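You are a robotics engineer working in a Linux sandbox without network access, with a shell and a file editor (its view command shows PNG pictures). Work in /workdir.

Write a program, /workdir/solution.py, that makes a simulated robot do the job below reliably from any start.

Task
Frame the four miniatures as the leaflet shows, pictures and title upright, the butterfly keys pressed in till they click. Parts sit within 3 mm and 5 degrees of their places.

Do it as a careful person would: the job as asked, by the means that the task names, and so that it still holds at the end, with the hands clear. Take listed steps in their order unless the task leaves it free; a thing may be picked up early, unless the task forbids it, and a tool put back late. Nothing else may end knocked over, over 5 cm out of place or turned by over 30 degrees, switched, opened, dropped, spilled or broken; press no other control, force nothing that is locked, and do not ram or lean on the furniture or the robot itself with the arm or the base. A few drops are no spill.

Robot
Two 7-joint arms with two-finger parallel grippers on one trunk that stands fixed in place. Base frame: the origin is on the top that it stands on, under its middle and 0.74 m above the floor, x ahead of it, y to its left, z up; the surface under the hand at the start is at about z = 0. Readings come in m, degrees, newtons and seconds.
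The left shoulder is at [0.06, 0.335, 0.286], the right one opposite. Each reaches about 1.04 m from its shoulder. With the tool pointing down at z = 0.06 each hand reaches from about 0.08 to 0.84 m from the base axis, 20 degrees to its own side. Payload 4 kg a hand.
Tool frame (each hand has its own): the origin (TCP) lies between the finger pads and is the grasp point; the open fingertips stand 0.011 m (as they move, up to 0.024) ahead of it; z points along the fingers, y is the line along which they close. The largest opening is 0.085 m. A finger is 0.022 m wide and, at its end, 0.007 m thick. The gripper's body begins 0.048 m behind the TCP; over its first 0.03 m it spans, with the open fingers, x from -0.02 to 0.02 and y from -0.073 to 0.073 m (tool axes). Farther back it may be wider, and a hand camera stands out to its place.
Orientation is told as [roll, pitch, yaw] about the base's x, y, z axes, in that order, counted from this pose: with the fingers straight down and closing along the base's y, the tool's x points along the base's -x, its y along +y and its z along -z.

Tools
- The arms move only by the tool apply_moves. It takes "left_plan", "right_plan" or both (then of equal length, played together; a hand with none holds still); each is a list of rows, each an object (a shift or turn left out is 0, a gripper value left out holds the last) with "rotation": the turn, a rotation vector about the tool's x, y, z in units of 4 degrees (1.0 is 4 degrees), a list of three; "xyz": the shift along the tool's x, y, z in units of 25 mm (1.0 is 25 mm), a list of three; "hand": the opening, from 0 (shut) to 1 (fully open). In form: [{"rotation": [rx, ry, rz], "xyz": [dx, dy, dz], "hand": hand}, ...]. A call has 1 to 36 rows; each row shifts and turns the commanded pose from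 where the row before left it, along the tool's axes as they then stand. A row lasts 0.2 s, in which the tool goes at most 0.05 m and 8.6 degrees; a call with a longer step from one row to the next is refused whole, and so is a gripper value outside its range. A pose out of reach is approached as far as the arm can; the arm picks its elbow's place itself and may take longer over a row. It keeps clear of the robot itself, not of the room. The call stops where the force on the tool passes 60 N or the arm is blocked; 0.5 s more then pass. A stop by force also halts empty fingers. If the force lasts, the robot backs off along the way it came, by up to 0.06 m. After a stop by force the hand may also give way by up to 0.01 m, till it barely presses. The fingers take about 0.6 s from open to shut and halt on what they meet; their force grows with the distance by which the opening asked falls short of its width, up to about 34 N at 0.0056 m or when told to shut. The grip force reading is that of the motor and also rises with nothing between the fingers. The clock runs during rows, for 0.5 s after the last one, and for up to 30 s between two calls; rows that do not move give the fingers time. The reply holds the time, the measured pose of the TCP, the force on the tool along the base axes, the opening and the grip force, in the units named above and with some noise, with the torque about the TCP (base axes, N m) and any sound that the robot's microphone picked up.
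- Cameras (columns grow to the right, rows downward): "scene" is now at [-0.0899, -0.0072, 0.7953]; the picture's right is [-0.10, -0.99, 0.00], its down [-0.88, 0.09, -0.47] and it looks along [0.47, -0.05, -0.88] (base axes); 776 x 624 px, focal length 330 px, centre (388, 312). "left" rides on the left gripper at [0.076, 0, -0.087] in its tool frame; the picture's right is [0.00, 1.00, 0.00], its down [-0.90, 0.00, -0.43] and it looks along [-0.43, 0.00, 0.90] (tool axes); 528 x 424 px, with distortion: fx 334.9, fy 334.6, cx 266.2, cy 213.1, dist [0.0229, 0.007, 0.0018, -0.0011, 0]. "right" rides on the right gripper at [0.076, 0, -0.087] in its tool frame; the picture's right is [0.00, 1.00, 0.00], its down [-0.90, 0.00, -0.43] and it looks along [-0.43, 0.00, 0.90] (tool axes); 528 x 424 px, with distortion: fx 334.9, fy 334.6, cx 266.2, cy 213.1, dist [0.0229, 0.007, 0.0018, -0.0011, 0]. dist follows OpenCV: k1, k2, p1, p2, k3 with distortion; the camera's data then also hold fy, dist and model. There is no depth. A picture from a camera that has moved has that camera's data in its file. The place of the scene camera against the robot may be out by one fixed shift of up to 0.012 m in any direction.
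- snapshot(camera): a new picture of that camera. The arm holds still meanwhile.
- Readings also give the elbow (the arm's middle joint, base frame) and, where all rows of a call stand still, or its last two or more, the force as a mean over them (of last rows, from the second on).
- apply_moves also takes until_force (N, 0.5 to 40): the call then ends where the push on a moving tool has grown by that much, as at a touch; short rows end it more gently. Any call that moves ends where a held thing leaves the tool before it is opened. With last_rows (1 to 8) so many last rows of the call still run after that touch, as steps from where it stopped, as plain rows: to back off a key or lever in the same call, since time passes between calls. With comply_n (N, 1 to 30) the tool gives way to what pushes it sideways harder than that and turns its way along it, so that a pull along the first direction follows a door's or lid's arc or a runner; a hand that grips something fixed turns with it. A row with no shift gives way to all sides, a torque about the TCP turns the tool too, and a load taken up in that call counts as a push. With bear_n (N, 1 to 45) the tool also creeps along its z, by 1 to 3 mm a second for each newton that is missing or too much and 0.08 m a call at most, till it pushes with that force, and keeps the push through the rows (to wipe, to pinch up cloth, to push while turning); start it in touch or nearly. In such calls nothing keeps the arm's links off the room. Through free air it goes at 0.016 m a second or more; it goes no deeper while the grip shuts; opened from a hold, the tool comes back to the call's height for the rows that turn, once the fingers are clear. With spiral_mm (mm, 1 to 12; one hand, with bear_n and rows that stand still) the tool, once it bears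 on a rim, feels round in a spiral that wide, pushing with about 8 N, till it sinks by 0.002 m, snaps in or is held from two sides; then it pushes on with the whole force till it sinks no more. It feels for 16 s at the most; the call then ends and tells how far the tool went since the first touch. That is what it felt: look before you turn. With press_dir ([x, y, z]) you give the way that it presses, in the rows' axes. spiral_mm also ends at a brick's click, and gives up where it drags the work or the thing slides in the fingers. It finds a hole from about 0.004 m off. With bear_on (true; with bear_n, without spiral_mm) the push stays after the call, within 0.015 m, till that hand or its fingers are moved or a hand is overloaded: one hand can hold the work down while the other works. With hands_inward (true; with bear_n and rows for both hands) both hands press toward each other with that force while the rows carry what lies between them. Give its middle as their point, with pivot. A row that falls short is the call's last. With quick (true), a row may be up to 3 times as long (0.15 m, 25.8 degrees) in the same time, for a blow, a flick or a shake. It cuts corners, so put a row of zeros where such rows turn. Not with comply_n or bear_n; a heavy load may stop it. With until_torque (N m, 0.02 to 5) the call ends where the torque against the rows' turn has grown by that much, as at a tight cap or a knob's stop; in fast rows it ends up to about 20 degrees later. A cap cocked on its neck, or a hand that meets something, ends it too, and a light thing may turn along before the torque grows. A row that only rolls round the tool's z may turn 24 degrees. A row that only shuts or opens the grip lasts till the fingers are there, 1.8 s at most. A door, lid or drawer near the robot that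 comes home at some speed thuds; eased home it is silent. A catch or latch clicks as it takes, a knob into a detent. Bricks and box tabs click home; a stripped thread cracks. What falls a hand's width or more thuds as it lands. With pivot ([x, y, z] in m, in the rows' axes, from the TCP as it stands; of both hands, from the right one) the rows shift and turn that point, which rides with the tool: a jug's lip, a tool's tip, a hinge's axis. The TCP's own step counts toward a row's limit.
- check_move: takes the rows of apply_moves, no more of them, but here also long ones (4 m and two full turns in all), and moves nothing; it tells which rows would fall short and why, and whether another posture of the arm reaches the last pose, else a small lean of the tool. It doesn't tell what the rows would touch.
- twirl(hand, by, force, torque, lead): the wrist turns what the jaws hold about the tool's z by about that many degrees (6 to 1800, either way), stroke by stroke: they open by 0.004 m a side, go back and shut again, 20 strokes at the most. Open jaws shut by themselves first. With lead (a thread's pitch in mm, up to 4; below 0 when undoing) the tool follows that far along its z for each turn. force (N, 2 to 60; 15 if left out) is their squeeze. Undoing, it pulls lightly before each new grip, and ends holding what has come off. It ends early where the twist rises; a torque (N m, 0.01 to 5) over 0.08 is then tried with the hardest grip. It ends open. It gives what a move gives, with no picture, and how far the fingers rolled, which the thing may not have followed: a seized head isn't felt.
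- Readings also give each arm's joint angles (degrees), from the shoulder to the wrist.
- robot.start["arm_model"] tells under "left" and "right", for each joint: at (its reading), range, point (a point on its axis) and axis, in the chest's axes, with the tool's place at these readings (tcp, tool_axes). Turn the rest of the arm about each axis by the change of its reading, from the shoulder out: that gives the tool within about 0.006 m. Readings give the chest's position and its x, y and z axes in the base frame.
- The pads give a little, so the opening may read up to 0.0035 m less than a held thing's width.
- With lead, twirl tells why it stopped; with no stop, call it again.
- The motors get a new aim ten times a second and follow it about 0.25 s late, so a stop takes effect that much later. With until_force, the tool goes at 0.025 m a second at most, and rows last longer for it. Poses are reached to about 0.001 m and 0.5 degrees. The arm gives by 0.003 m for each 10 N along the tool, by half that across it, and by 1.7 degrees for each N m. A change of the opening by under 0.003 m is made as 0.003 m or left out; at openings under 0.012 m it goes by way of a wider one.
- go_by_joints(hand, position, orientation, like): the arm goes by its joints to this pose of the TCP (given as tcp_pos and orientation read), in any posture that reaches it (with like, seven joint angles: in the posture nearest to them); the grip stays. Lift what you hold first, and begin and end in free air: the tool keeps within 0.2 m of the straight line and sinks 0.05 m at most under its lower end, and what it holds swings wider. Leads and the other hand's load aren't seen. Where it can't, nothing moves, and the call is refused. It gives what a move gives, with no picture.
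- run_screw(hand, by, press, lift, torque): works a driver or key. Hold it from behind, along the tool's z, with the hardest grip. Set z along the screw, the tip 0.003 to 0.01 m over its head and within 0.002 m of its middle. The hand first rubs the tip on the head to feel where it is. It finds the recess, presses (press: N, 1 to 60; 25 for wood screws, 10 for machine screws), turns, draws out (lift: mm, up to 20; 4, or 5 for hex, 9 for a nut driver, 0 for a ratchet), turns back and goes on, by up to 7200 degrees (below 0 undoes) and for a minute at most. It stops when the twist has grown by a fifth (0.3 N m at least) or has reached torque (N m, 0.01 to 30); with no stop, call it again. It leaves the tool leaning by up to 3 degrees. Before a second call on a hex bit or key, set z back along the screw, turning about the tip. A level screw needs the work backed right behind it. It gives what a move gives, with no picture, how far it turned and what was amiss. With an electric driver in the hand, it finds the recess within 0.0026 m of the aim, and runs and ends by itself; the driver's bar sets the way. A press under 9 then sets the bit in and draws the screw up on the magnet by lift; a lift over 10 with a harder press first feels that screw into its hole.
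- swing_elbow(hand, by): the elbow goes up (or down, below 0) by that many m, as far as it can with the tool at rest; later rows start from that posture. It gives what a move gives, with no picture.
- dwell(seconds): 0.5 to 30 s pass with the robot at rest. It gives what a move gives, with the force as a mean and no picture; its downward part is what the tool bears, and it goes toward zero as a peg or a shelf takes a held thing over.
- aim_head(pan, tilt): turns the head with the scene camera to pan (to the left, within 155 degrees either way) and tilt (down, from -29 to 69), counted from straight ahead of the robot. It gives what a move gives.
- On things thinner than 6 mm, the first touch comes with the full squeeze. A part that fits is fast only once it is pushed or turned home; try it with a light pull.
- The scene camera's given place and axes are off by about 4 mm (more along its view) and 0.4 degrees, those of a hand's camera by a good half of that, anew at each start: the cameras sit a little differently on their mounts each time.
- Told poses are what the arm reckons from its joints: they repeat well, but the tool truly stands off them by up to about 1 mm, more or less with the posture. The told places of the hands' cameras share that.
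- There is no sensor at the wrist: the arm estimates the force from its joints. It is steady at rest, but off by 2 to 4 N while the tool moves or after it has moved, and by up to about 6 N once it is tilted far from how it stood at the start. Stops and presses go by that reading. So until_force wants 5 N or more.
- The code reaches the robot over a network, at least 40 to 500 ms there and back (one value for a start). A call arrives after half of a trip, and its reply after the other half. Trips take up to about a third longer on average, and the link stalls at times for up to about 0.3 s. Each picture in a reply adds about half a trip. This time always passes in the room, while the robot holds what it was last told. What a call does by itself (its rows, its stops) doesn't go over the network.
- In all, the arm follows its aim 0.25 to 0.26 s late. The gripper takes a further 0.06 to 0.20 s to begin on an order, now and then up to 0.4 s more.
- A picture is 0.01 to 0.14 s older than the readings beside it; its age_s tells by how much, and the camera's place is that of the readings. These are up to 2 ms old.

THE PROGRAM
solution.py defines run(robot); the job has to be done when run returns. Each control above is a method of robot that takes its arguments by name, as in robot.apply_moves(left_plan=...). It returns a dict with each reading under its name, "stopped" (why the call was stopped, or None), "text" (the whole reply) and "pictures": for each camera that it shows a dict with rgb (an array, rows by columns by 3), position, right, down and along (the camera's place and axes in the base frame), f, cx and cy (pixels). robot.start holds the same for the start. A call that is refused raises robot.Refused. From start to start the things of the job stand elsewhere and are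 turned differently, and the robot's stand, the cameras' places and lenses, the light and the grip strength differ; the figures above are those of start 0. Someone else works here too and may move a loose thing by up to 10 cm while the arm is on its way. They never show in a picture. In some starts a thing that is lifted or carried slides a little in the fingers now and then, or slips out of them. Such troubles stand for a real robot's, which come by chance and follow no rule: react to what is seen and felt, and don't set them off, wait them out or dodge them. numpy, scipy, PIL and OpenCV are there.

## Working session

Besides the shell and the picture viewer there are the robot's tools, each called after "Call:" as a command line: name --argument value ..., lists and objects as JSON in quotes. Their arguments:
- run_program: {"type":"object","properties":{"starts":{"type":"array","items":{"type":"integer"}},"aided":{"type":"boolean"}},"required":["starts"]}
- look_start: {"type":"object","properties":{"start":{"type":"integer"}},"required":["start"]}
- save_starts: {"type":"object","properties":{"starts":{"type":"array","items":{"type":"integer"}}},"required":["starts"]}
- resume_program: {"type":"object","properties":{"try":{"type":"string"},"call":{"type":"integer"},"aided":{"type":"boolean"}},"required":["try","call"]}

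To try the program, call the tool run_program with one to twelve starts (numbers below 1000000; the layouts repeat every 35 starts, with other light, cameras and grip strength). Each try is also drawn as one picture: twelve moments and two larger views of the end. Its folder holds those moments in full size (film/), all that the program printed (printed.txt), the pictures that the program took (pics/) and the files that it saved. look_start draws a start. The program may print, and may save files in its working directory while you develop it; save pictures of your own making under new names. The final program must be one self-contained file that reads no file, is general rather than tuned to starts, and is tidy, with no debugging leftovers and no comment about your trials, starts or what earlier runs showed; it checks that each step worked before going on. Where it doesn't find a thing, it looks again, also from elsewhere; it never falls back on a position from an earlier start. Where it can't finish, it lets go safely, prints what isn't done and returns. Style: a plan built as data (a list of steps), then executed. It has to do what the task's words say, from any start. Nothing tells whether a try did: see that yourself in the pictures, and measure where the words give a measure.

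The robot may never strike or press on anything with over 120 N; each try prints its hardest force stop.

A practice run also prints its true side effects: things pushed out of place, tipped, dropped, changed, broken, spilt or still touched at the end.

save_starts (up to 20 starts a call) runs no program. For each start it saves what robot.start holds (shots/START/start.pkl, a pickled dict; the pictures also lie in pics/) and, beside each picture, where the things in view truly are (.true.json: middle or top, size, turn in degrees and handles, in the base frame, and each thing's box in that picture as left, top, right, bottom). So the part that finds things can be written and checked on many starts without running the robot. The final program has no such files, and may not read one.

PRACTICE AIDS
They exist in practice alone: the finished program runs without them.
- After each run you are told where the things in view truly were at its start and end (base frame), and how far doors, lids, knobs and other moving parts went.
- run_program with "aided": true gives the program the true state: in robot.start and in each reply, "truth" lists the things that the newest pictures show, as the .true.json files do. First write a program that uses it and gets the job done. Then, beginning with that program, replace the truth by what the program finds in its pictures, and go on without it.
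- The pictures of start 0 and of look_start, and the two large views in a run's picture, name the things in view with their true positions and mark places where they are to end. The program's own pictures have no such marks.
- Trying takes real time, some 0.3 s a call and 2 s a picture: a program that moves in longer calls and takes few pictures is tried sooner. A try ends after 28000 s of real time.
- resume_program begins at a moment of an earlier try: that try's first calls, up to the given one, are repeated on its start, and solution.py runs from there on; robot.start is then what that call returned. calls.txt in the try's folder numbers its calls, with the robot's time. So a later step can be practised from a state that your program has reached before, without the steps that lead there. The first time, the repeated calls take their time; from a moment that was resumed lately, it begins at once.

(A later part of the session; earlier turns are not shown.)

```bash
cd /workdir; ls; wc -l parts/*.py dev/*.py; cat parts/a_geometry.py parts/b_shapes.py
```

```text
dev
parts
pics
runs
shots
solution.py
start0
    82 parts/a_geometry.py
   112 parts/b_shapes.py
   206 parts/c_vision.py
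   196 parts/d_arms.py
   142 parts/e_kinds.py
   175 parts/f_motion.py
   121 parts/g_telling.py
   508 parts/h_job.py
     7 dev/build.py
     8 dev/ed.py
    45 dev/hooks.py
    19 dev/kin0.py
    33 dev/lib0.py
    54 dev/lib1.py
    14 dev/mont.py
    23 dev/ortho0.py
    15 dev/res007.py
  1542 dev/src.py
    79 dev/util.py
  3381 total
"""Frames the four miniatures: pictures, mouldings, butterfly keys and title plate.

Lengths are in mm and angles in degrees; a pose is a 4 x 4 matrix in the robot's base frame.
A part's own frame has its origin under its middle, x along its length and y towards the top
of its picture or title.  The board's frame has its origin on the middle of the frame back.
"""
import contextlib
import itertools
import math
from dataclasses import dataclass, replace

import cv2
import numpy as np
from scipy.optimize import least_squares, linear_sum_assignment
from scipy.spatial.transform import Rotation


# ---------------------------------------------------------------- poses

def pose(x=0.0, y=0.0, z=0.0, roll=0.0, pitch=0.0, yaw=0.0):
    sr, sp, sy = (math.sin(math.radians(a)) for a in (roll, pitch, yaw))
    cr, cp, cy = (math.cos(math.radians(a)) for a in (roll, pitch, yaw))
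    return np.array([[cy * cp, cy * sp * sr - sy * cr, cy * sp * cr + sy * sr, x],
                     [sy * cp, sy * sp * sr + cy * cr, sy * sp * cr - cy * sr, y],
                     [-sp, cp * sr, cp * cr, z],
                     [0.0, 0.0, 0.0, 1.0]])


def inv(T):
    out = np.eye(4)
    out[:3, :3] = T[:3, :3].T
    out[:3, 3] = -T[:3, :3].T @ T[:3, 3]
    return out


def carry(T, points):
    return np.asarray(points, float) @ T[:3, :3].T + T[:3, 3]


def raised(T, height):
    return pose(z=height) @ T


def yaw_of(T):
    return math.degrees(math.atan2(T[1, 0], T[0, 0]))


def lean_of(T):
    return math.degrees(math.acos(np.clip(T[2, 2], -1, 1)))


def turn_between(A, B):
    """The rotation vector, in A's axes, that takes A's orientation to B's."""
    return np.degrees(Rotation.from_matrix(A[:3, :3].T @ B[:3, :3]).as_rotvec())


def apart(A, B):
    """Distance and angle between two poses."""
    return np.linalg.norm(A[:3, 3] - B[:3, 3]), np.linalg.norm(turn_between(A, B))


def between(A, B, share):
    out = np.eye(4)
    out[:3, :3] = A[:3, :3] @ Rotation.from_rotvec(np.radians(turn_between(A, B)) * share).as_matrix()
    out[:3, 3] = A[:3, 3] + (B[:3, 3] - A[:3, 3]) * share
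    return out


def nearest_on(path, point):
    """The pose on a chain of poses that lies nearest to a point."""
    poses = [between(A, B, share) for A, B in zip(path, path[1:]) for share in np.linspace(0, 1, 13)]
    return min(poses, key=lambda T: math.dist(T[:3, 3], point))


def box(xs, ys, zs):
    return np.array(list(itertools.product(xs, ys, zs)), float)


def rectangle(length, width):
    return np.array([(-1, -1), (1, -1), (1, 1), (-1, 1)]) * (length / 2, width / 2)


# ---------------------------------------------------------------- shapes

class Prism:
    """An upright solid with a counter-clockwise outline, seen by its edges.

    Its foot may be smaller than its top by `chamfer`, and its top may sink to the middle by `sag`."""

    def __init__(self, outline, height, spacing, foot_weight=0.3, chamfer=0.0, sag=0.0):
        self.outline, self.height, self.foot_weight = np.array(outline, float), height, foot_weight
        self.half = abs(self.outline).max(axis=0)
        self.radius = np.linalg.norm(self.outline, axis=1).max()
        points, along = [], []
        for a, b in zip(self.outline, np.roll(self.outline, -1, axis=0)):
            length = np.linalg.norm(b - a)
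            for s in np.linspace(1.3, length - 1.3, max(2, round(length / spacing))):
                x, y = a + (b - a) * s / length
                points.append([x, y, height - sag * (1 - abs(x) / self.half[0])])
                along.append([*((b - a) / length), 0.0])
        self.points, self.along = np.array(points), np.array(along)
        self.outward = np.cross(self.along, (0, 0, 1))
        self.feet = self.points * (1, 1, 0) - chamfer * self.outward
        hull = cv2.convexHull(self.outline.astype(np.float32))
        self.exposed = np.array([cv2.pointPolygonTest(hull, (p[0], p[1]), True) < 3.2 for p in points])
        self.corners = np.array([(x, y, z) for x, y in hull[:, 0] for z in (0, height)])
        grid = box(*(np.arange(-half, half, max(1.5, self.radius / 25)) for half in self.half), [height])
        self.face = grid[self.depth(grid) > 1.2]

    def depth(self, points):
        """How far inside the outline each point lies; below zero outside."""
        contour = self.outline.astype(np.float32)
        return np.array([cv2.pointPolygonTest(contour, (p[0], p[1]), True) for p in points])

    def edges(self, eye):
        """Points, directions and weights of the edges that show from `eye`."""
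        sight = eye - self.points
        side_px = 335 * self.height * (sight * self.outward).sum(axis=1) / (sight ** 2).sum(axis=1)
        foot = (side_px > 3) & self.exposed & (self.foot_weight > 0)
        weight = np.where((side_px > 0.5) & (side_px <= 3), 0.3, 1.0)
        return (np.vstack([self.points, self.feet[foot]]), np.vstack([self.along, self.along[foot]]),
                np.concatenate([weight, np.full(foot.sum(), self.foot_weight)]))


class Round:
    """A peg or pin, given as rings of (radius, height) and seen by its silhouette."""

    def __init__(self, *rings):
        self.rings = np.array(rings, float)
        angles = np.radians(np.arange(0, 360, 22.5))
        self.outward = np.column_stack([np.cos(angles), np.sin(angles)])

    def edges(self, eye):
        shear = self.outward @ (-eye[:2] / eye[2])
        ring = self.rings[np.argmax(self.rings[:, 0] + np.outer(shear, self.rings[:, 1]), axis=1)]
        along = np.column_stack([-self.outward[:, 1], self.outward[:, 0], np.zeros(len(ring))])
        return np.column_stack([self.outward * ring[:, :1], ring[:, 1]]), along, np.ones(len(ring))


class Group:
    """Several shapes, each with its pose."""

    def __init__(self, members):
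        self.members = list(members)

    def edges(self, eye):
        found = [(T, *shape.edges(carry(inv(T), eye))) for shape, T in self.members]
        return (np.vstack([carry(T, points) for T, points, _, _ in found]),
                np.vstack([along @ T[:3, :3].T for T, _, along, _ in found]),
                np.concatenate([weight for _, _, _, weight in found]))


def mirrored(right_half):
    return list(right_half) + [(-x, y) for x, y in reversed(right_half)]


def butterfly(length, width, waist):
    return [(side * x, side * y) for side in (1, -1) for x, y in ((length / 2, width / 2), (0, waist / 2), (-length / 2, width / 2))]


MINIATURE = Prism(rectangle(56, 56), 12, 3.0)
MOULDING = Prism(mirrored([(111.4, -16), (98.7, -3.3), (93.0, -13.1), (83.5, -3.8), (93.4, 2.0), (79.4, 16)]), 22, 3.0)
MOULDING_TOP = Prism(MOULDING.outline, 22, 1.5, foot_weight=0)
KEY = Prism(butterfly(22, 12.3, 6.0), 13, 1.2, chamfer=0.7)
KEY_HELD = Prism(KEY.outline, 13, 1.2, foot_weight=1, chamfer=0.7)
KEY_UPSIDE_DOWN = Prism(butterfly(20.6, 10.8, 4.7), 13, 1.2, chamfer=-0.7)
KEY_ON_SIDE = Prism(rectangle(22, 12.8), 12.4, 1.2, foot_weight=0, sag=3.1)
KEY_ON_END = Prism(rectangle(12.6, 12.6), 22, 1.0, foot_weight=0)
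RECESS = Prism(butterfly(23, 13.4, 7), 9.5, 1.0, foot_weight=0)
PLATE = Prism(rectangle(76, 18), 9, 2.0)
JIG_BASE = Prism(rectangle(259, 259), 6, 6.0, foot_weight=0)
JIG_RIM = Prism(rectangle(241.6, 241.6), 12, 6.0, foot_weight=0)
BOARD = Prism(rectangle(224, 224), 15, 6.0, foot_weight=0)
LEAFLET_FOOT = Prism(rectangle(420, 24), 0, 8.0)
PEG = Round((3, 0), (3, 7), (2, 9))
PEGS = [pose(yaw=side) @ pose(x, -96) for side in (0, 90, 180, 270) for x in (-50, 50)]
PINS = [(Round((1.5, 31)), pose(x)) for x in (-31, 31)]

# A colour is one or more ranges of log(R/G), log(B/G) and log(G), each counted from the bench's own colour.
ANY = (-9, 9)
GLARE = ((0.07, 0.50), (-1.1, 0.12), (0.15, 9))
COLOURS = {
    'green': [((-9, -0.10), (-9, -0.28), ANY)],
    'yellow': [((0.10, 0.60), (-9, -0.80), (-0.1, 9))],
    'red': [((0.72, 9), (-9, 0.15), ANY)],
    'blue': [((-9, 0.10), (0.25, 9), (-1.0, 9))],
    'dark wood': [((0.24, 0.85), (-0.32, 0.30), (-9, -0.12))],
    'pale wood': [((0.15, 0.48), (-0.40, 0.02), (-0.15, 9)), GLARE],
    'brass': [((0.17, 0.55), (-1.1, -0.30), (-0.55, 9)), GLARE],
    'black': [((-0.1, 0.35), (-0.1, 0.5), (-9, -0.45))],
    'paper': [((0.04, 0.35), (0.0, 0.35), (-0.05, 9))],
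}
```

```bash
cd /workdir; cat parts/c_vision.py
```

```text
# ---------------------------------------------------------------- seeing

def told_pose(picture):
    T = pose(*(1000 * np.array(picture['position'])))
    T[:3, :3] = Rotation.from_matrix(np.array([picture['right'], picture['down'], picture['along']]).T).as_matrix()
    return T


class View:
    """One picture and the pose of the camera that took it."""

    def __init__(self, picture, camera):
        self.pose = camera
        self.focal = np.array([picture['f'], picture.get('fy', picture['f'])])
        self.centre = np.array([picture['cx'], picture['cy']])
        self.dist = picture.get('dist', (0, 0, 0, 0, 0))
        self.image = np.asarray(picture['rgb'], np.float32)
        self.free = np.zeros(self.image.shape[:2], np.uint8)
        self.free[3:-3, 3:-3] = 1
        red, green, blue = np.moveaxis(np.log(cv2.GaussianBlur(self.image, (0, 0), 0.7) + 4), 2, 0)
        tones = np.dstack([red - green, blue - green, green])
        self.tones = tones - self.bench_tone(tones[::4, ::4].reshape(-1, 3))

    @staticmethod
    def bench_tone(tones):
        """The commonest greenish colour in the picture."""
        greenness = -tones[:, 0] - tones[:, 1]
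        tones = tones[(greenness > 0.2) & (greenness < 0.62) & (tones[:, 2] > 4.0)]
        if len(tones) < 50:
            return np.array([-0.14, -0.2, 5.0], np.float32)
        counts, a, b = np.histogram2d(tones[:, 0], tones[:, 1], bins=50, range=[(-0.6, 0.4), (-0.7, 0.3)])
        i, j = np.unravel_index(cv2.GaussianBlur(counts, (0, 0), 1).argmax(), counts.shape)
        near = np.hypot(tones[:, 0] - a[i] - 0.01, tones[:, 1] - b[j] - 0.01) < 0.06
        return np.median(tones[near], axis=0)

    def pixels(self, points):
        """Where points given in the camera's frame show."""
        depth = np.maximum(points[..., 2], 1.0)
        x, y = np.clip(points[..., 0] / depth, -3, 3), np.clip(points[..., 1] / depth, -3, 3)
        k1, k2, p1, p2, k3 = self.dist
        r2 = x * x + y * y
        gain = 1 + r2 * (k1 + r2 * (k2 + r2 * k3))
        return np.stack([x * gain + 2 * p1 * x * y + p2 * (r2 + 2 * x * x),
                         y * gain + 2 * p2 * x * y + p1 * (r2 + 2 * y * y)], axis=-1) * self.focal + self.centre

    def project(self, points):
        return self.pixels(carry(inv(self.pose), points))

    @staticmethod
    def sample(image, pixels, mode=cv2.INTER_LINEAR):
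        grid = pixels.astype(np.float32)
        if grid.ndim == 2:
            return cv2.remap(image, grid[None], None, mode)[0]
        return cv2.remap(image, grid, None, mode)

    def shows(self, pixels):
        return self.sample(self.free, pixels, cv2.INTER_NEAREST) > 0

    def hide(self, corners, margin=3):
        """Marks what a convex solid covers as not to be used."""
        hull = cv2.convexHull(self.project(corners).round().astype(np.int32))
        cv2.fillConvexPoly(self.free, hull, 0)
        cv2.polylines(self.free, [hull], True, 0, 2 * margin)

    def coloured(self, colour, pixels):
        """How well the picture has this colour at these pixels, from 0 to 1."""
        tones = self.sample(self.tones, pixels)
        inside = [np.minimum(tones - low, high - tones).min(axis=-1) for low, high in np.swapaxes(COLOURS[colour], 1, 2)]
        return np.clip(np.max(inside, axis=0) / 0.08 + 0.5, 0, 1)

    def brightness(self, T, xs, ys, z):
        """The picture's brightness on a grid in the frame T; rows follow ys."""
        grid = box(xs, ys, [z]).reshape(len(xs), len(ys), 3).swapaxes(0, 1)
        return self.sample(self.image, self.project(carry(T, grid))).mean(axis=-1)

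    def trace(self, shape, T, reach):
        """Finds the edges of a shape with pose T in the camera's frame, up to `reach` pixels off."""
        points, along, weight = shape.edges(inv(T)[:3, 3])
        at = self.pixels(carry(T, points))
        tangent = self.pixels(carry(T, points + 0.1 * along)) - at
        tangent /= np.linalg.norm(tangent, axis=1, keepdims=True) + 1e-9
        normal = tangent[:, ::-1] * (1, -1)
        keep = self.shows(at)
        if not keep.any():
            return points[keep], normal[keep], at[keep], weight[keep], weight[keep], 0.0
        seen = weight[keep].sum() / weight.sum()
        points, weight, at, tangent, normal = (v[keep] for v in (points, weight, at, tangent, normal))
        offsets = np.arange(-reach - 1, reach + 1.1, 0.5)
        line = at[:, None] + offsets[:, None] * normal[:, None]
        profile = sum(self.sample(self.image, line + s * tangent[:, None], cv2.INTER_CUBIC) for s in (-1, 0, 1)) / 3
        slope = np.sqrt(((profile[:, 2:] - profile[:, :-2]) ** 2).mean(axis=2))
        before, middle, after = slope[:, :-2], slope[:, 1:-1], slope[:, 2:]
        offsets = offsets[2:-2]
        peaks = np.where((middle >= before) & (middle > after), middle, 0)
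        rows = np.arange(len(points))
        best = np.argmax(np.sqrt(peaks) * np.exp(-0.5 * (offsets / reach) ** 2), axis=1)
        before, middle, after = before[rows, best], middle[rows, best], after[rows, best]
        shift = offsets[best] + np.clip(0.25 * (before - after) / np.minimum(before - 2 * middle + after, -1e-6), -0.25, 0.25)
        contrast = peaks[rows, best] / (profile.mean(axis=(1, 2)) + 30)
        return points, normal, at + shift[:, None] * normal, weight, np.clip((contrast - 0.02) / 0.04, 0, 1), seen


@dataclass
class Sighting:
    pose: np.ndarray
    support: float = 0.0    # share of the visible edges that the picture has
    seen: float = 0.0       # share of the edges that is visible


def fit_edges(views, shape, guess, sigma, x):
    """Moves the shape by x = (shift, turn), expected within `sigma` of zero, onto its edges."""
    starts = [inv(view.pose) @ guess for view in views]
    for reach in (4, 2.5, 1.5, 1.5):
        traces = [view.trace(shape, start @ pose(*x), reach) for view, start in zip(views, starts)]
        weight, strength = (np.concatenate([trace[i] for trace in traces]) for i in (3, 4))
        if len(weight) < 8:
            return Sighting(guess)

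        def misses(x):
            return np.concatenate([((view.pixels(carry(start @ pose(*x), points)) - found) * normal).sum(axis=1)
                                   for view, start, (points, normal, found, *_) in zip(views, starts, traces)])

        miss = misses(x)
        slopes = np.column_stack([(misses(x + 0.01 * step) - miss) / 0.01 for step in np.eye(6)])
        change = np.zeros(6)
        for scale in (reach, reach / 2, reach / 3, reach / 3):
            w = 200 * weight / weight.sum() * strength / (1 + ((miss + slopes @ change) / scale) ** 2) ** 2
            change = np.linalg.solve(slopes.T @ (slopes * w[:, None]) + np.diag(sigma ** -2),
                                     -slopes.T @ (miss * w) - x / sigma ** 2)
        x = x + change
    support = (weight * strength * np.exp(-0.5 * (misses(x) / 0.7) ** 2)).sum() / weight.sum()
    return Sighting(guess @ pose(*x), support, np.mean([trace[5] for trace in traces]))


# How far a fit may stray from its guess: shifts along, then turns about, x, y and z.
LYING = (20, 20, 0.05, 0.02, 0.02, 20)
ASKEW = (20, 20, 15, 15, 15, 20)


def refine(views, shape, guess, sigma=LYING, rings=(2,), heights=(0,)):
    """The best edge fit that is found from the guess and from rings of starts round it."""
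    shifts = [(0, 0)] + [(radius * math.cos(a), radius * math.sin(a)) for radius in rings
                         for a in np.linspace(0, 2 * math.pi, max(6, round(1.5 * radius)), endpoint=False)]
    fits = [fit_edges(views, shape, guess, np.array(sigma, float), np.array([x, y, z, 0, 0, 0.0]))
            for x, y in shifts for z in heights]
    return max(fits, key=lambda sighting: sighting.support)


def colour_share(view, prism, colour, T):
    pixels = view.project(carry(T, prism.face))
    shown = view.shows(pixels)
    return float(view.coloured(colour, pixels)[shown].mean()) if shown.any() else 0.0


def weakest_side(view, prism, T):
    """The support that the picture gives to the least supported visible side of a prism."""
    local = inv(view.pose) @ T
    points, normal, found, weight, strength, _ = view.trace(prism, local, 2)
    misses = ((view.pixels(carry(local, points)) - found) * normal).sum(axis=1)
    agreement = strength * np.exp(-0.5 * misses ** 2)
    across = points[:, :2] / prism.half
    side = np.argmax(np.hstack([across, -across]), axis=1)
    return min((np.average(agreement[side == i], weights=weight[side == i]) for i in range(4) if (side == i).sum() > 3), default=0)


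def stencil(prism, yaw, step, size):
    """What the top of a prism looks like to `sweep`: edge directions, its face and a ring round it."""
    T, out = pose(yaw=yaw), np.zeros((size, size, 4), np.float32)
    cells = np.round(carry(T, prism.points)[:, :2] / step).astype(int) + size // 2
    normal = prism.outward @ T[:3, :3].T
    angle = 2 * np.arctan2(normal[:, 1], normal[:, 0])
    np.add.at(out, (cells[:, 1], cells[:, 0], 0), np.cos(angle) / len(cells))
    np.add.at(out, (cells[:, 1], cells[:, 0], 1), np.sin(angle) / len(cells))
    ring = (prism.points + 14 * prism.outward)[prism.exposed]
    for channel, points in ((2, prism.face), (3, ring)):
        cells = np.round(carry(T, points)[:, :2] / step).astype(int) + size // 2
        np.add.at(out, (cells[:, 1], cells[:, 0], channel), 1 / len(cells))
    return out


def sweep(view, prism, colour, centre, half, step, yaws, floor=0.0, count=4):
    """The likeliest poses, with scores, of a prism that lies at height `floor` within `half` of `centre`."""
    pad = math.ceil((prism.radius + 15) / step)
    xs, ys = (centre[i] + step * np.arange(-round(half[i] / step) - pad, round(half[i] / step) + pad + 1) for i in (0, 1))
    pixels = view.project(np.dstack([*np.meshgrid(xs, ys), np.full((len(ys), len(xs)), floor + prism.height)]))
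    shown = view.shows(pixels)
    image = np.log(view.sample(cv2.GaussianBlur(view.image, (0, 0), 0.8), pixels) + 20)
    gx, gy = (cv2.Sobel(image, cv2.CV_32F, i, 1 - i) / 8 for i in (1, 0))
    scale = shown / ((gx * gx + gy * gy).sum(axis=2) + 0.06 ** 2)
    tint = view.coloured(colour, pixels) * shown
    features = np.dstack([(gx * gx - gy * gy).sum(axis=2) * scale, 2 * (gx * gy).sum(axis=2) * scale,
                          0.7 * tint, -0.5 * tint]).astype(np.float32)
    scores = np.array([cv2.matchTemplate(features, stencil(prism, yaw, step, 2 * pad + 1), cv2.TM_CCORR) for yaw in yaws])
    scores *= cv2.dilate(tint, np.ones((9, 9)))[pad:-pad, pad:-pad] > 0.5
    found = []
    for _ in range(count):
        k, j, i = np.unravel_index(scores.argmax(), scores.shape)
        T = pose(xs[i + pad], ys[j + pad], floor, yaw=yaws[k])
        found.append((float(scores[k, j, i]), T))
        taken = np.zeros(scores.shape[1:], np.uint8)
        outline = ((carry(T, prism.corners)[:, :2] - (xs[pad], ys[pad])) / step).round().astype(np.int32)
        cv2.fillConvexPoly(taken, cv2.convexHull(outline), 1)
        scores[:, cv2.dilate(taken, np.ones((3, 3)), iterations=math.ceil(7 / step)) > 0] = -1
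    return found
```

```bash
cd /workdir; cat parts/d_arms.py parts/e_kinds.py
```

```text
# ---------------------------------------------------------------- the arms

HANDS = ('left', 'right')
SIDE = {'left': 1, 'right': -1}
JOINT_SIGNS = {'left': np.array([-1, 1, 1, 1, 1, 1, 1]), 'right': np.array([1, 1, -1, 1, -1, 1, -1])}
UPPER_ARM, FOREARM, WRIST_TO_TCP = 420.8, 314.4, 309.5
JOINT_LOW = np.array([-165, 5, -165, 10, -165, 8, -165])
JOINT_HIGH = np.array([165, 120, 165, 141, 165, 112, 165])
SWIVELS = (20, 0, 40, -20, 60)
DOWN = pose(pitch=180)
FULL_OPENING = 85.0
SAFE_HEIGHT = 54.0


def other(hand):
    return HANDS[1 - HANDS.index(hand)]


def shoulder(hand):
    return np.array([60.0, 330.0 * SIDE[hand], 286.0])


def fingertip(opening):
    """How far the fingertips stand ahead of the TCP."""
    return float(np.interp(opening, (0, 14, 32, 42, 56, 68, 85), (23.6, 24.1, 23.1, 22.0, 19.6, 16.5, 10.7)))


def finger_solids(opening):
    """The corners of both fingers' pads, backings and links in the tool's frame."""
    tip, inner = fingertip(opening), opening / 2
    return [box((-reach, reach), (side * (inner + near), side * (inner + far)), (back, front))
            for side in (1, -1) for reach, near, far, back, front in
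            ((11, 0, 7, tip - 38, tip), (8, 7, 13, tip - 38, tip - 4), (15, 0, 25, -60, tip - 32), (20, 8, 75, -65, tip - 50))]


def bend(turn, lean):
    return pose(pitch=lean, yaw=turn)[:3, :3]


def arm_at(hand, joints):
    """The elbow's place and the tool's pose at these joint angles."""
    a = joints * JOINT_SIGNS[hand]
    upper = bend(a[0], a[1])
    fore = upper @ bend(a[2], a[3])
    elbow = shoulder(hand) + UPPER_ARM * upper[:, 2]
    T = np.eye(4)
    T[:3, :3] = fore @ bend(a[4], a[5]) @ bend(a[6] + 180, 0)
    T[:3, 3] = elbow + FOREARM * fore[:, 2] + WRIST_TO_TCP * T[:3, 2]
    return elbow, T


def joints_for(hand, T, swivel):
    """The joint angles for a tool pose with the elbow swung outward by `swivel`, or None."""
    reach = T[:3, 3] - WRIST_TO_TCP * T[:3, 2] - shoulder(hand)
    length = np.linalg.norm(reach)
    if not 200 < length < UPPER_ARM + FOREARM:
        return None
    axis = reach / length
    up = np.array([0, 0, 1]) - axis * axis[2]
    up /= np.linalg.norm(up)
    outward = SIDE[hand] * np.array([-axis[1], axis[0], 0]) / np.hypot(axis[0], axis[1])
    ahead = (UPPER_ARM ** 2 - FOREARM ** 2 + length ** 2) / (2 * length)
    swing = math.radians(swivel)
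    elbow = axis * ahead + math.sqrt(UPPER_ARM ** 2 - ahead ** 2) * (up * math.cos(swing) + outward * math.sin(swing))
    angles, axes = [], np.eye(3)
    for link in (elbow, reach - elbow, T[:3, 2]):
        x, y, z = axes.T @ link
        angles += [math.degrees(math.atan2(y, x)), math.degrees(math.atan2(math.hypot(x, y), z))]
        axes = axes @ bend(*angles[-2:])
    x, y, _ = axes.T @ -T[:3, 0]
    joints = np.array(angles + [math.degrees(math.atan2(y, x))]) * JOINT_SIGNS[hand]
    return joints if np.all((joints >= JOINT_LOW) & (joints <= JOINT_HIGH)) else None


def balls_between(a, b, radius):
    count = max(2, math.ceil(math.dist(a, b) / radius) + 1)
    return np.column_stack([np.linspace(a, b, count), np.full(count, radius)])


def moved_balls(T, balls):
    return np.column_stack([carry(T, balls[:, :3]), balls[:, 3]])


def hand_balls(opening):
    """Balls (x, y, z, radius) in the tool's frame that cover the hand, its camera and the wrist."""
    tip, inner = fingertip(opening), opening / 2
    halves = [(0, inner + 5, tip - 10, 12), (0, inner + 9, tip - 34, 17), (0, 42 + inner / 5, -52, 23), (42, 22, -152, 30)]
    return np.array([(x, side * y, z, radius) for x, y, z, radius in halves for side in (1, -1)]
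                    + [(0, 0, -65, 30), (0, 0, -105, 42), (76, 0, -98, 28), (45, 0, -120, 25)]
                    + [(0, 0, z, 47) for z in (-155, -205, -255, -305)])


def arm_balls(hand, elbow, T, tool_balls):
    """Balls round the tool, then round the forearm and the outer part of the upper arm."""
    wrist = T[:3, 3] - WRIST_TO_TCP * T[:3, 2]
    return np.vstack([moved_balls(T, tool_balls), balls_between(wrist, elbow, 50),
                      balls_between(elbow, (elbow + 2 * shoulder(hand)) / 3, 52)])


MAST = np.vstack([balls_between((0, 0, 10), (0, 0, 70), 50), balls_between((-85, 0, 105), (48, 0, 105), 28),
                  balls_between((-10, 0, 115), (-100, 0, 770), 34), [(-95, 0, 800, 70)]])


def base_balls(hand):
    x, y, z = shoulder(hand)
    return np.vstack([balls_between((x, y, 10), (x, y, 220), 50), [(x, y, z, 68)]])


def parked(hand):
    """The pose and joint angles in which an arm waits, high and out at its own side."""
    outward = pose(*shoulder(hand)[:2], yaw=70 * SIDE[hand])
    T = outward @ pose(390, 0, 370, yaw=180) @ DOWN
    return T, joints_for(hand, T, 0)


class Room:
    """What an arm has to keep clear of while the other one waits."""

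    def __init__(self, board, leaflet, waiting=None, pan=0.0):
        self.board, self.leaflet = board, leaflet
        self.robot = {}
        for hand in HANDS:
            idle = other(hand)
            elbow, T = arm_at(idle, parked(idle)[1] if waiting is None else waiting[idle])
            self.robot[hand] = np.vstack([moved_balls(pose(yaw=pan), MAST), base_balls(hand), base_balls(idle),
                                          arm_balls(idle, elbow, T, hand_balls(FULL_OPENING))])

    def clearance(self, hand, joints, tool_balls, shift=0.0):
        elbow, T = arm_at(hand, joints)
        T[:3, 3] += shift
        balls = arm_balls(hand, elbow, T, tool_balls)
        centres, fixed = balls[:, :3], self.robot[hand]
        gaps = [(np.linalg.norm(centres[:, None] - fixed[:, :3], axis=2) - fixed[:, 3]).min(axis=1)]
        x, y, z = carry(inv(self.leaflet), centres).T
        solids = [(abs(x) - 210, 0.47 * z - 0.88 * (y + 12), z - 265)]
        x, y, z = carry(inv(self.board), centres).T
        solids += [(670 - abs(x), z - 270), (530 - abs(x), 270 - y, z - 220), (440 - y,)]  # bench ends, back corners, wall
        gaps += [np.linalg.norm(np.maximum(solid, 0), axis=0) for solid in solids]
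        return (np.min(gaps, axis=0) - balls[:, 3]).min()

    def posture(self, hand, poses, tool_balls):
        """The cost and the joint angles at the first pose of the best way to reach all these poses."""
        best = (math.inf, None)
        for rank, swivel in enumerate(SWIVELS):
            cost, found = 0.5 * rank, []
            for T in poses:
                joints = joints_for(hand, T, swivel) if cost < best[0] else None
                gap = -1 if joints is None else self.clearance(hand, joints, tool_balls)
                if gap < 2:
                    break
                slack = np.minimum(joints - JOINT_LOW, JOINT_HIGH - joints) / (25, 8, 25, 12, 25, 10, 25)
                cost += 4 * max(0, 1 - gap / 25) + 1.5 * np.maximum(0, 1 - slack).sum()
                found.append(joints)
            if len(found) == len(poses) and cost < best[0]:
                best = (cost, found[0])
        return best

    def passable(self, hand, start, goal, tool_balls):
        """Whether the arm can turn its joints evenly from one (pose, joints) to another."""
        (A, from_joints), (B, to_joints) = start, goal
        error = A[:3, 3] - arm_at(hand, from_joints)[1][:3, 3]
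        bottom = [(moved_balls(T, tool_balls) @ (0, 0, 1, -1)).min() for T in (A, B)]
        room = min(12, *(self.clearance(hand, q, tool_balls, e) - 3 for q, e in ((from_joints, error), (to_joints, 0))))
        for share in np.linspace(0, 1, 4 + int(abs(to_joints - from_joints).max() / 8))[1:-1]:
            joints, shift = from_joints + (to_joints - from_joints) * share, error * (1 - share)
            T = pose(*shift) @ arm_at(hand, joints)[1]
            if ((moved_balls(T, tool_balls) @ (0, 0, 1, -1)).min() < min(SAFE_HEIGHT, min(bottom) - 3)
                    or T[2, 3] < min(A[2, 3], B[2, 3]) - 30
                    or math.dist(T[:3, 3], A[:3, 3] + (B[:3, 3] - A[:3, 3]) * share) > 140
                    or self.clearance(hand, joints, tool_balls, shift) < room):
                return False
        return True

    def route(self, hand, start, goal, tool_balls, lift=0, depth=3):
        """The stops (pose, joints) on a free way to the goal, or None; `lift` asks for a detour."""
        if not lift and self.passable(hand, start, goal, tool_balls):
            return [goal]
        middle = (start[1] + goal[1]) / 2
        T = arm_at(hand, middle)[1]
        T[2, 3] = (start[0][2, 3] + goal[0][2, 3]) / 2 + lift
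        inward = (self.board[:3, 3] - T[:3, 3]) * (1, 1, 0)
        tried = 0
        for rise, pull in ((8, 0), (60, 0), (8, 0.4), (140, 0), (60, 0.7), (240, 0), (140, 0.7), (330, 0.3)) if depth else ():
            via = pose(*(inward * pull + (0, 0, rise))) @ T
            options = [q for q in (joints_for(hand, via, swivel) for swivel in SWIVELS)
                       if q is not None and self.clearance(hand, q, tool_balls) > 15]
            if options and tried < 3:
                tried += 1
                stop = (via, min(options, key=lambda q: abs(q - middle).sum()))
                first = self.route(hand, start, stop, tool_balls, 0, depth - 1)
                second = first and self.route(hand, stop, goal, tool_balls, 0, depth - 1)
                if second:
                    return first + second
        return None


# ---------------------------------------------------------------- parts and how to hold them

@dataclass(frozen=True, eq=False)
class Kind:
    name: str
    shape: Prism
    colour: str
    spins: dict             # turns of the hand about the part in which it can be gripped, with their costs
    tips: tuple             # heights of the fingertips above the part's underside, best first
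    offsets: tuple          # places along the part at which it can be gripped, best first
    max_tilt: float
    period: int             # the turn after which its outline repeats
    look: tuple             # shift of the tool, in its own axes, from the grip to the look
    hover: tuple            # from the seat to where it is measured: backward, inward, up
    entry: float            # height above the seat at which it first meets the frame
    stop: float = 0.0       # height above the seat at which it is let go
    turns: tuple = (0,)     # turns in which it may sit
    tumbled: bool = False   # it has to be rolled over before it can be fitted


MINIATURES = {colour: Kind(f'{colour} miniature', MINIATURE, colour, {0: 0, 90: 0, 180: 0, 270: 0}, (5, 7.5), (0, 9, -9), 20,
                           90, (0, 0, -95), (0, 0, 55), 3) for colour in ('green', 'yellow', 'red', 'blue')}
MOULDINGS = Kind('moulding', MOULDING, 'dark wood', {0: 0, 180: 0}, (8, 13), (10, 25, 45, -15), 40,
                 360, (15, 0, -130), (15, 50, 48), 10)
KEYS = Kind('butterfly key', KEY, 'pale wood', {90: 0, 270: 0, 0: 14, 180: 14}, (6, 7.5), (0,), 20,
            180, (0, 0, -80), (25, 0, 30), 9.5, stop=4, turns=(0, 180))
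TUMBLED_KEYS = [replace(KEYS, shape=shape, tips=(2.5, 7.5, 10.5), max_tilt=40, turns=(0,), tumbled=True)
                for shape in (KEY_UPSIDE_DOWN, KEY_ON_SIDE, KEY_ON_END)]
TITLE = Kind('title plate', PLATE, 'brass', {0: 0, 180: 0, 90: 18, 270: 18}, (2.5,), (0, 14, -14), 20,
             180, (0, 0, -80), (35, 30, 28), 9)
TILT_COST = {0: 0, 10: 2, 20: 4, -10: 5, 30: 6, -20: 9, 40: 10}
ROLL = 70   # a key that is set down rolled this far tips onto its next face


@dataclass(eq=False)
class Part:
    """What is believed about a loose part."""
    kind: Kind
    pose: np.ndarray
    pinned: bool = None     # None until a moulding has been seen from near
    lost: bool = False      # it may lie somewhere near this pose, in any way
    sure: bool = False      # the face on which it lies has been seen from very near

    @property
    def askew(self):
        return self.pose[2, 3] > 1 or lean_of(self.pose) > 1


@dataclass
class Grasp:
    tool: np.ndarray        # the tool's pose in the part's frame
    width: float            # of the part between the fingers
    opening: float          # of the fingers as they come down
    cost: float
    hand: str = None
    turn: int = 0           # of the part in its seat
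    joints: np.ndarray = None       # at the look before the grip
    stopover: np.ndarray = None     # where the part is laid down, if it cannot go straight to its seat


def rolled(kind, T):
    """A part that lies at T, rolled about its length so that it stands on an edge."""
    middle = pose(z=kind.shape.height / 2)
    R = T @ middle @ pose(roll=ROLL) @ inv(middle)
    return raised(R, -carry(R, kind.shape.corners)[:, 2].min())


def grip_pose(width, spin, tilt, offset, tip):
    """The tool's pose in a part's frame, with the lowest corner of the fingers at height `tip`."""
    height = tip + 11 * abs(math.sin(math.radians(tilt)))
    return pose(yaw=spin) @ pose(-offset, 0, height, pitch=tilt) @ DOWN @ pose(z=-fingertip(width))


def hand_overlap(T, width, opening, obstacles):
    """How deep the hand at pose T reaches into the bench or the (prism, pose) obstacles."""
    tip, outer = fingertip(width), opening / 2
    points = carry(T, np.vstack([box((-11, 0, 11), (-outer - 7, -width / 2 - 1, width / 2 + 1, outer + 7), [tip]),
                                 box((-8, 8), (-outer - 13, outer + 13), [tip - 4]),
                                 box((-11, 11), (-outer - 7, outer + 7), (tip - 12, tip - 24)),
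                                 box((-15, 15), (-outer - 22, outer + 22), [tip - 36]),
                                 box((-20, 20), (-50, 0, 50), [-48]), box([95], (-20, 20), [-80])]))
    worst = max(0.0, 1 - points[:, 2].min())
    for prism, place in obstacles:
        if math.dist(place[:2, 3], T[:2, 3]) < prism.radius + 130:
            local = carry(inv(place), points)
            local = local[local[:, 2] < prism.height + 1]
            worst = np.minimum(prism.depth(local) + 1.5, prism.height + 1 - local[:, 2]).max(initial=worst)
    return worst


def load_balls(kind, tool):
    """Balls in the tool's frame round a held part."""
    radius = kind.shape.height / 2
    ends = max(0, kind.shape.half[0] - radius)
    return moved_balls(inv(tool), balls_between((-ends, 0, radius), (ends, 0, radius), radius))


def hover_pose(kind, seat, tool):
    """Where the tool holds a part so that the camera sees both the part and its seat."""
    backward, inward, up = kind.hover
    T = seat @ tool
    ahead = T[:3, 0] * (1, 1, 0)
    return pose(*(-backward * ahead / np.linalg.norm(ahead) + inward * seat[:3, 1] + (0, 0, up))) @ T


def grips(part, obstacles, failed):
    """The ways to grip a part, cheapest first."""
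    kind, options = part.kind, []
    for spin, tilt, (rank, offset) in itertools.product(kind.spins, TILT_COST, enumerate(kind.offsets)):
        length, width = 2 * np.roll(kind.shape.half, spin // 90)
        if abs(tilt) <= kind.max_tilt and abs(offset) < length / 2:
            variants = []
            for (place, tip), (narrow, gap) in itertools.product(enumerate(kind.tips), enumerate((13, 7))):
                tool, opening = grip_pose(width, spin, tilt, offset, tip), min(width + gap, FULL_OPENING)
                overlap = hand_overlap(part.pose @ tool, width, opening, obstacles)
                repeats = sum(np.less(apart(part.pose @ tool, T), (6, 8)).all() for T in failed)
                variants.append(Grasp(tool, width, opening, kind.spins[spin] + TILT_COST[tilt] + 2 * rank + 1.5 * place
                                      + narrow + 8 * repeats + (12 + 3 * overlap) * (overlap > 0)))
            options.append(min(variants, key=lambda grasp: grasp.cost))
    return sorted(options, key=lambda grasp: grasp.cost)


def choose_grasp(room, part, options, seat, joints_now, busy):
    """The cheapest of these grips with which one hand can take the part and put it at `seat`, or None."""
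    kind, best = part.kind, None
    for grasp, hand in itertools.product(options, HANDS):
        cost = grasp.cost + 2 * (hand != busy)
        tilt, roll = np.degrees(np.arcsin((seat @ grasp.tool)[2, :2]))
        if best and cost >= best.cost or not -31 < tilt < 51 or abs(roll) > 5:
            continue
        grip, balls = part.pose @ grasp.tool, hand_balls(grasp.opening)
        pick, at_pick = room.posture(hand, [grip @ pose(*kind.look), grip], balls)
        for turn in kind.turns if at_pick is not None else ():
            goal = seat @ pose(yaw=turn)
            place, at_place = room.posture(hand, [hover_pose(kind, goal, grasp.tool), goal @ grasp.tool], balls)
            if at_place is not None:
                total = cost + pick + place + (abs(at_pick - joints_now[hand]).max() + abs(at_place - at_pick).max()) / 100
                if not best or total < best.cost:
                    best = replace(grasp, cost=total, hand=hand, turn=turn, joints=at_pick)
    return best
```

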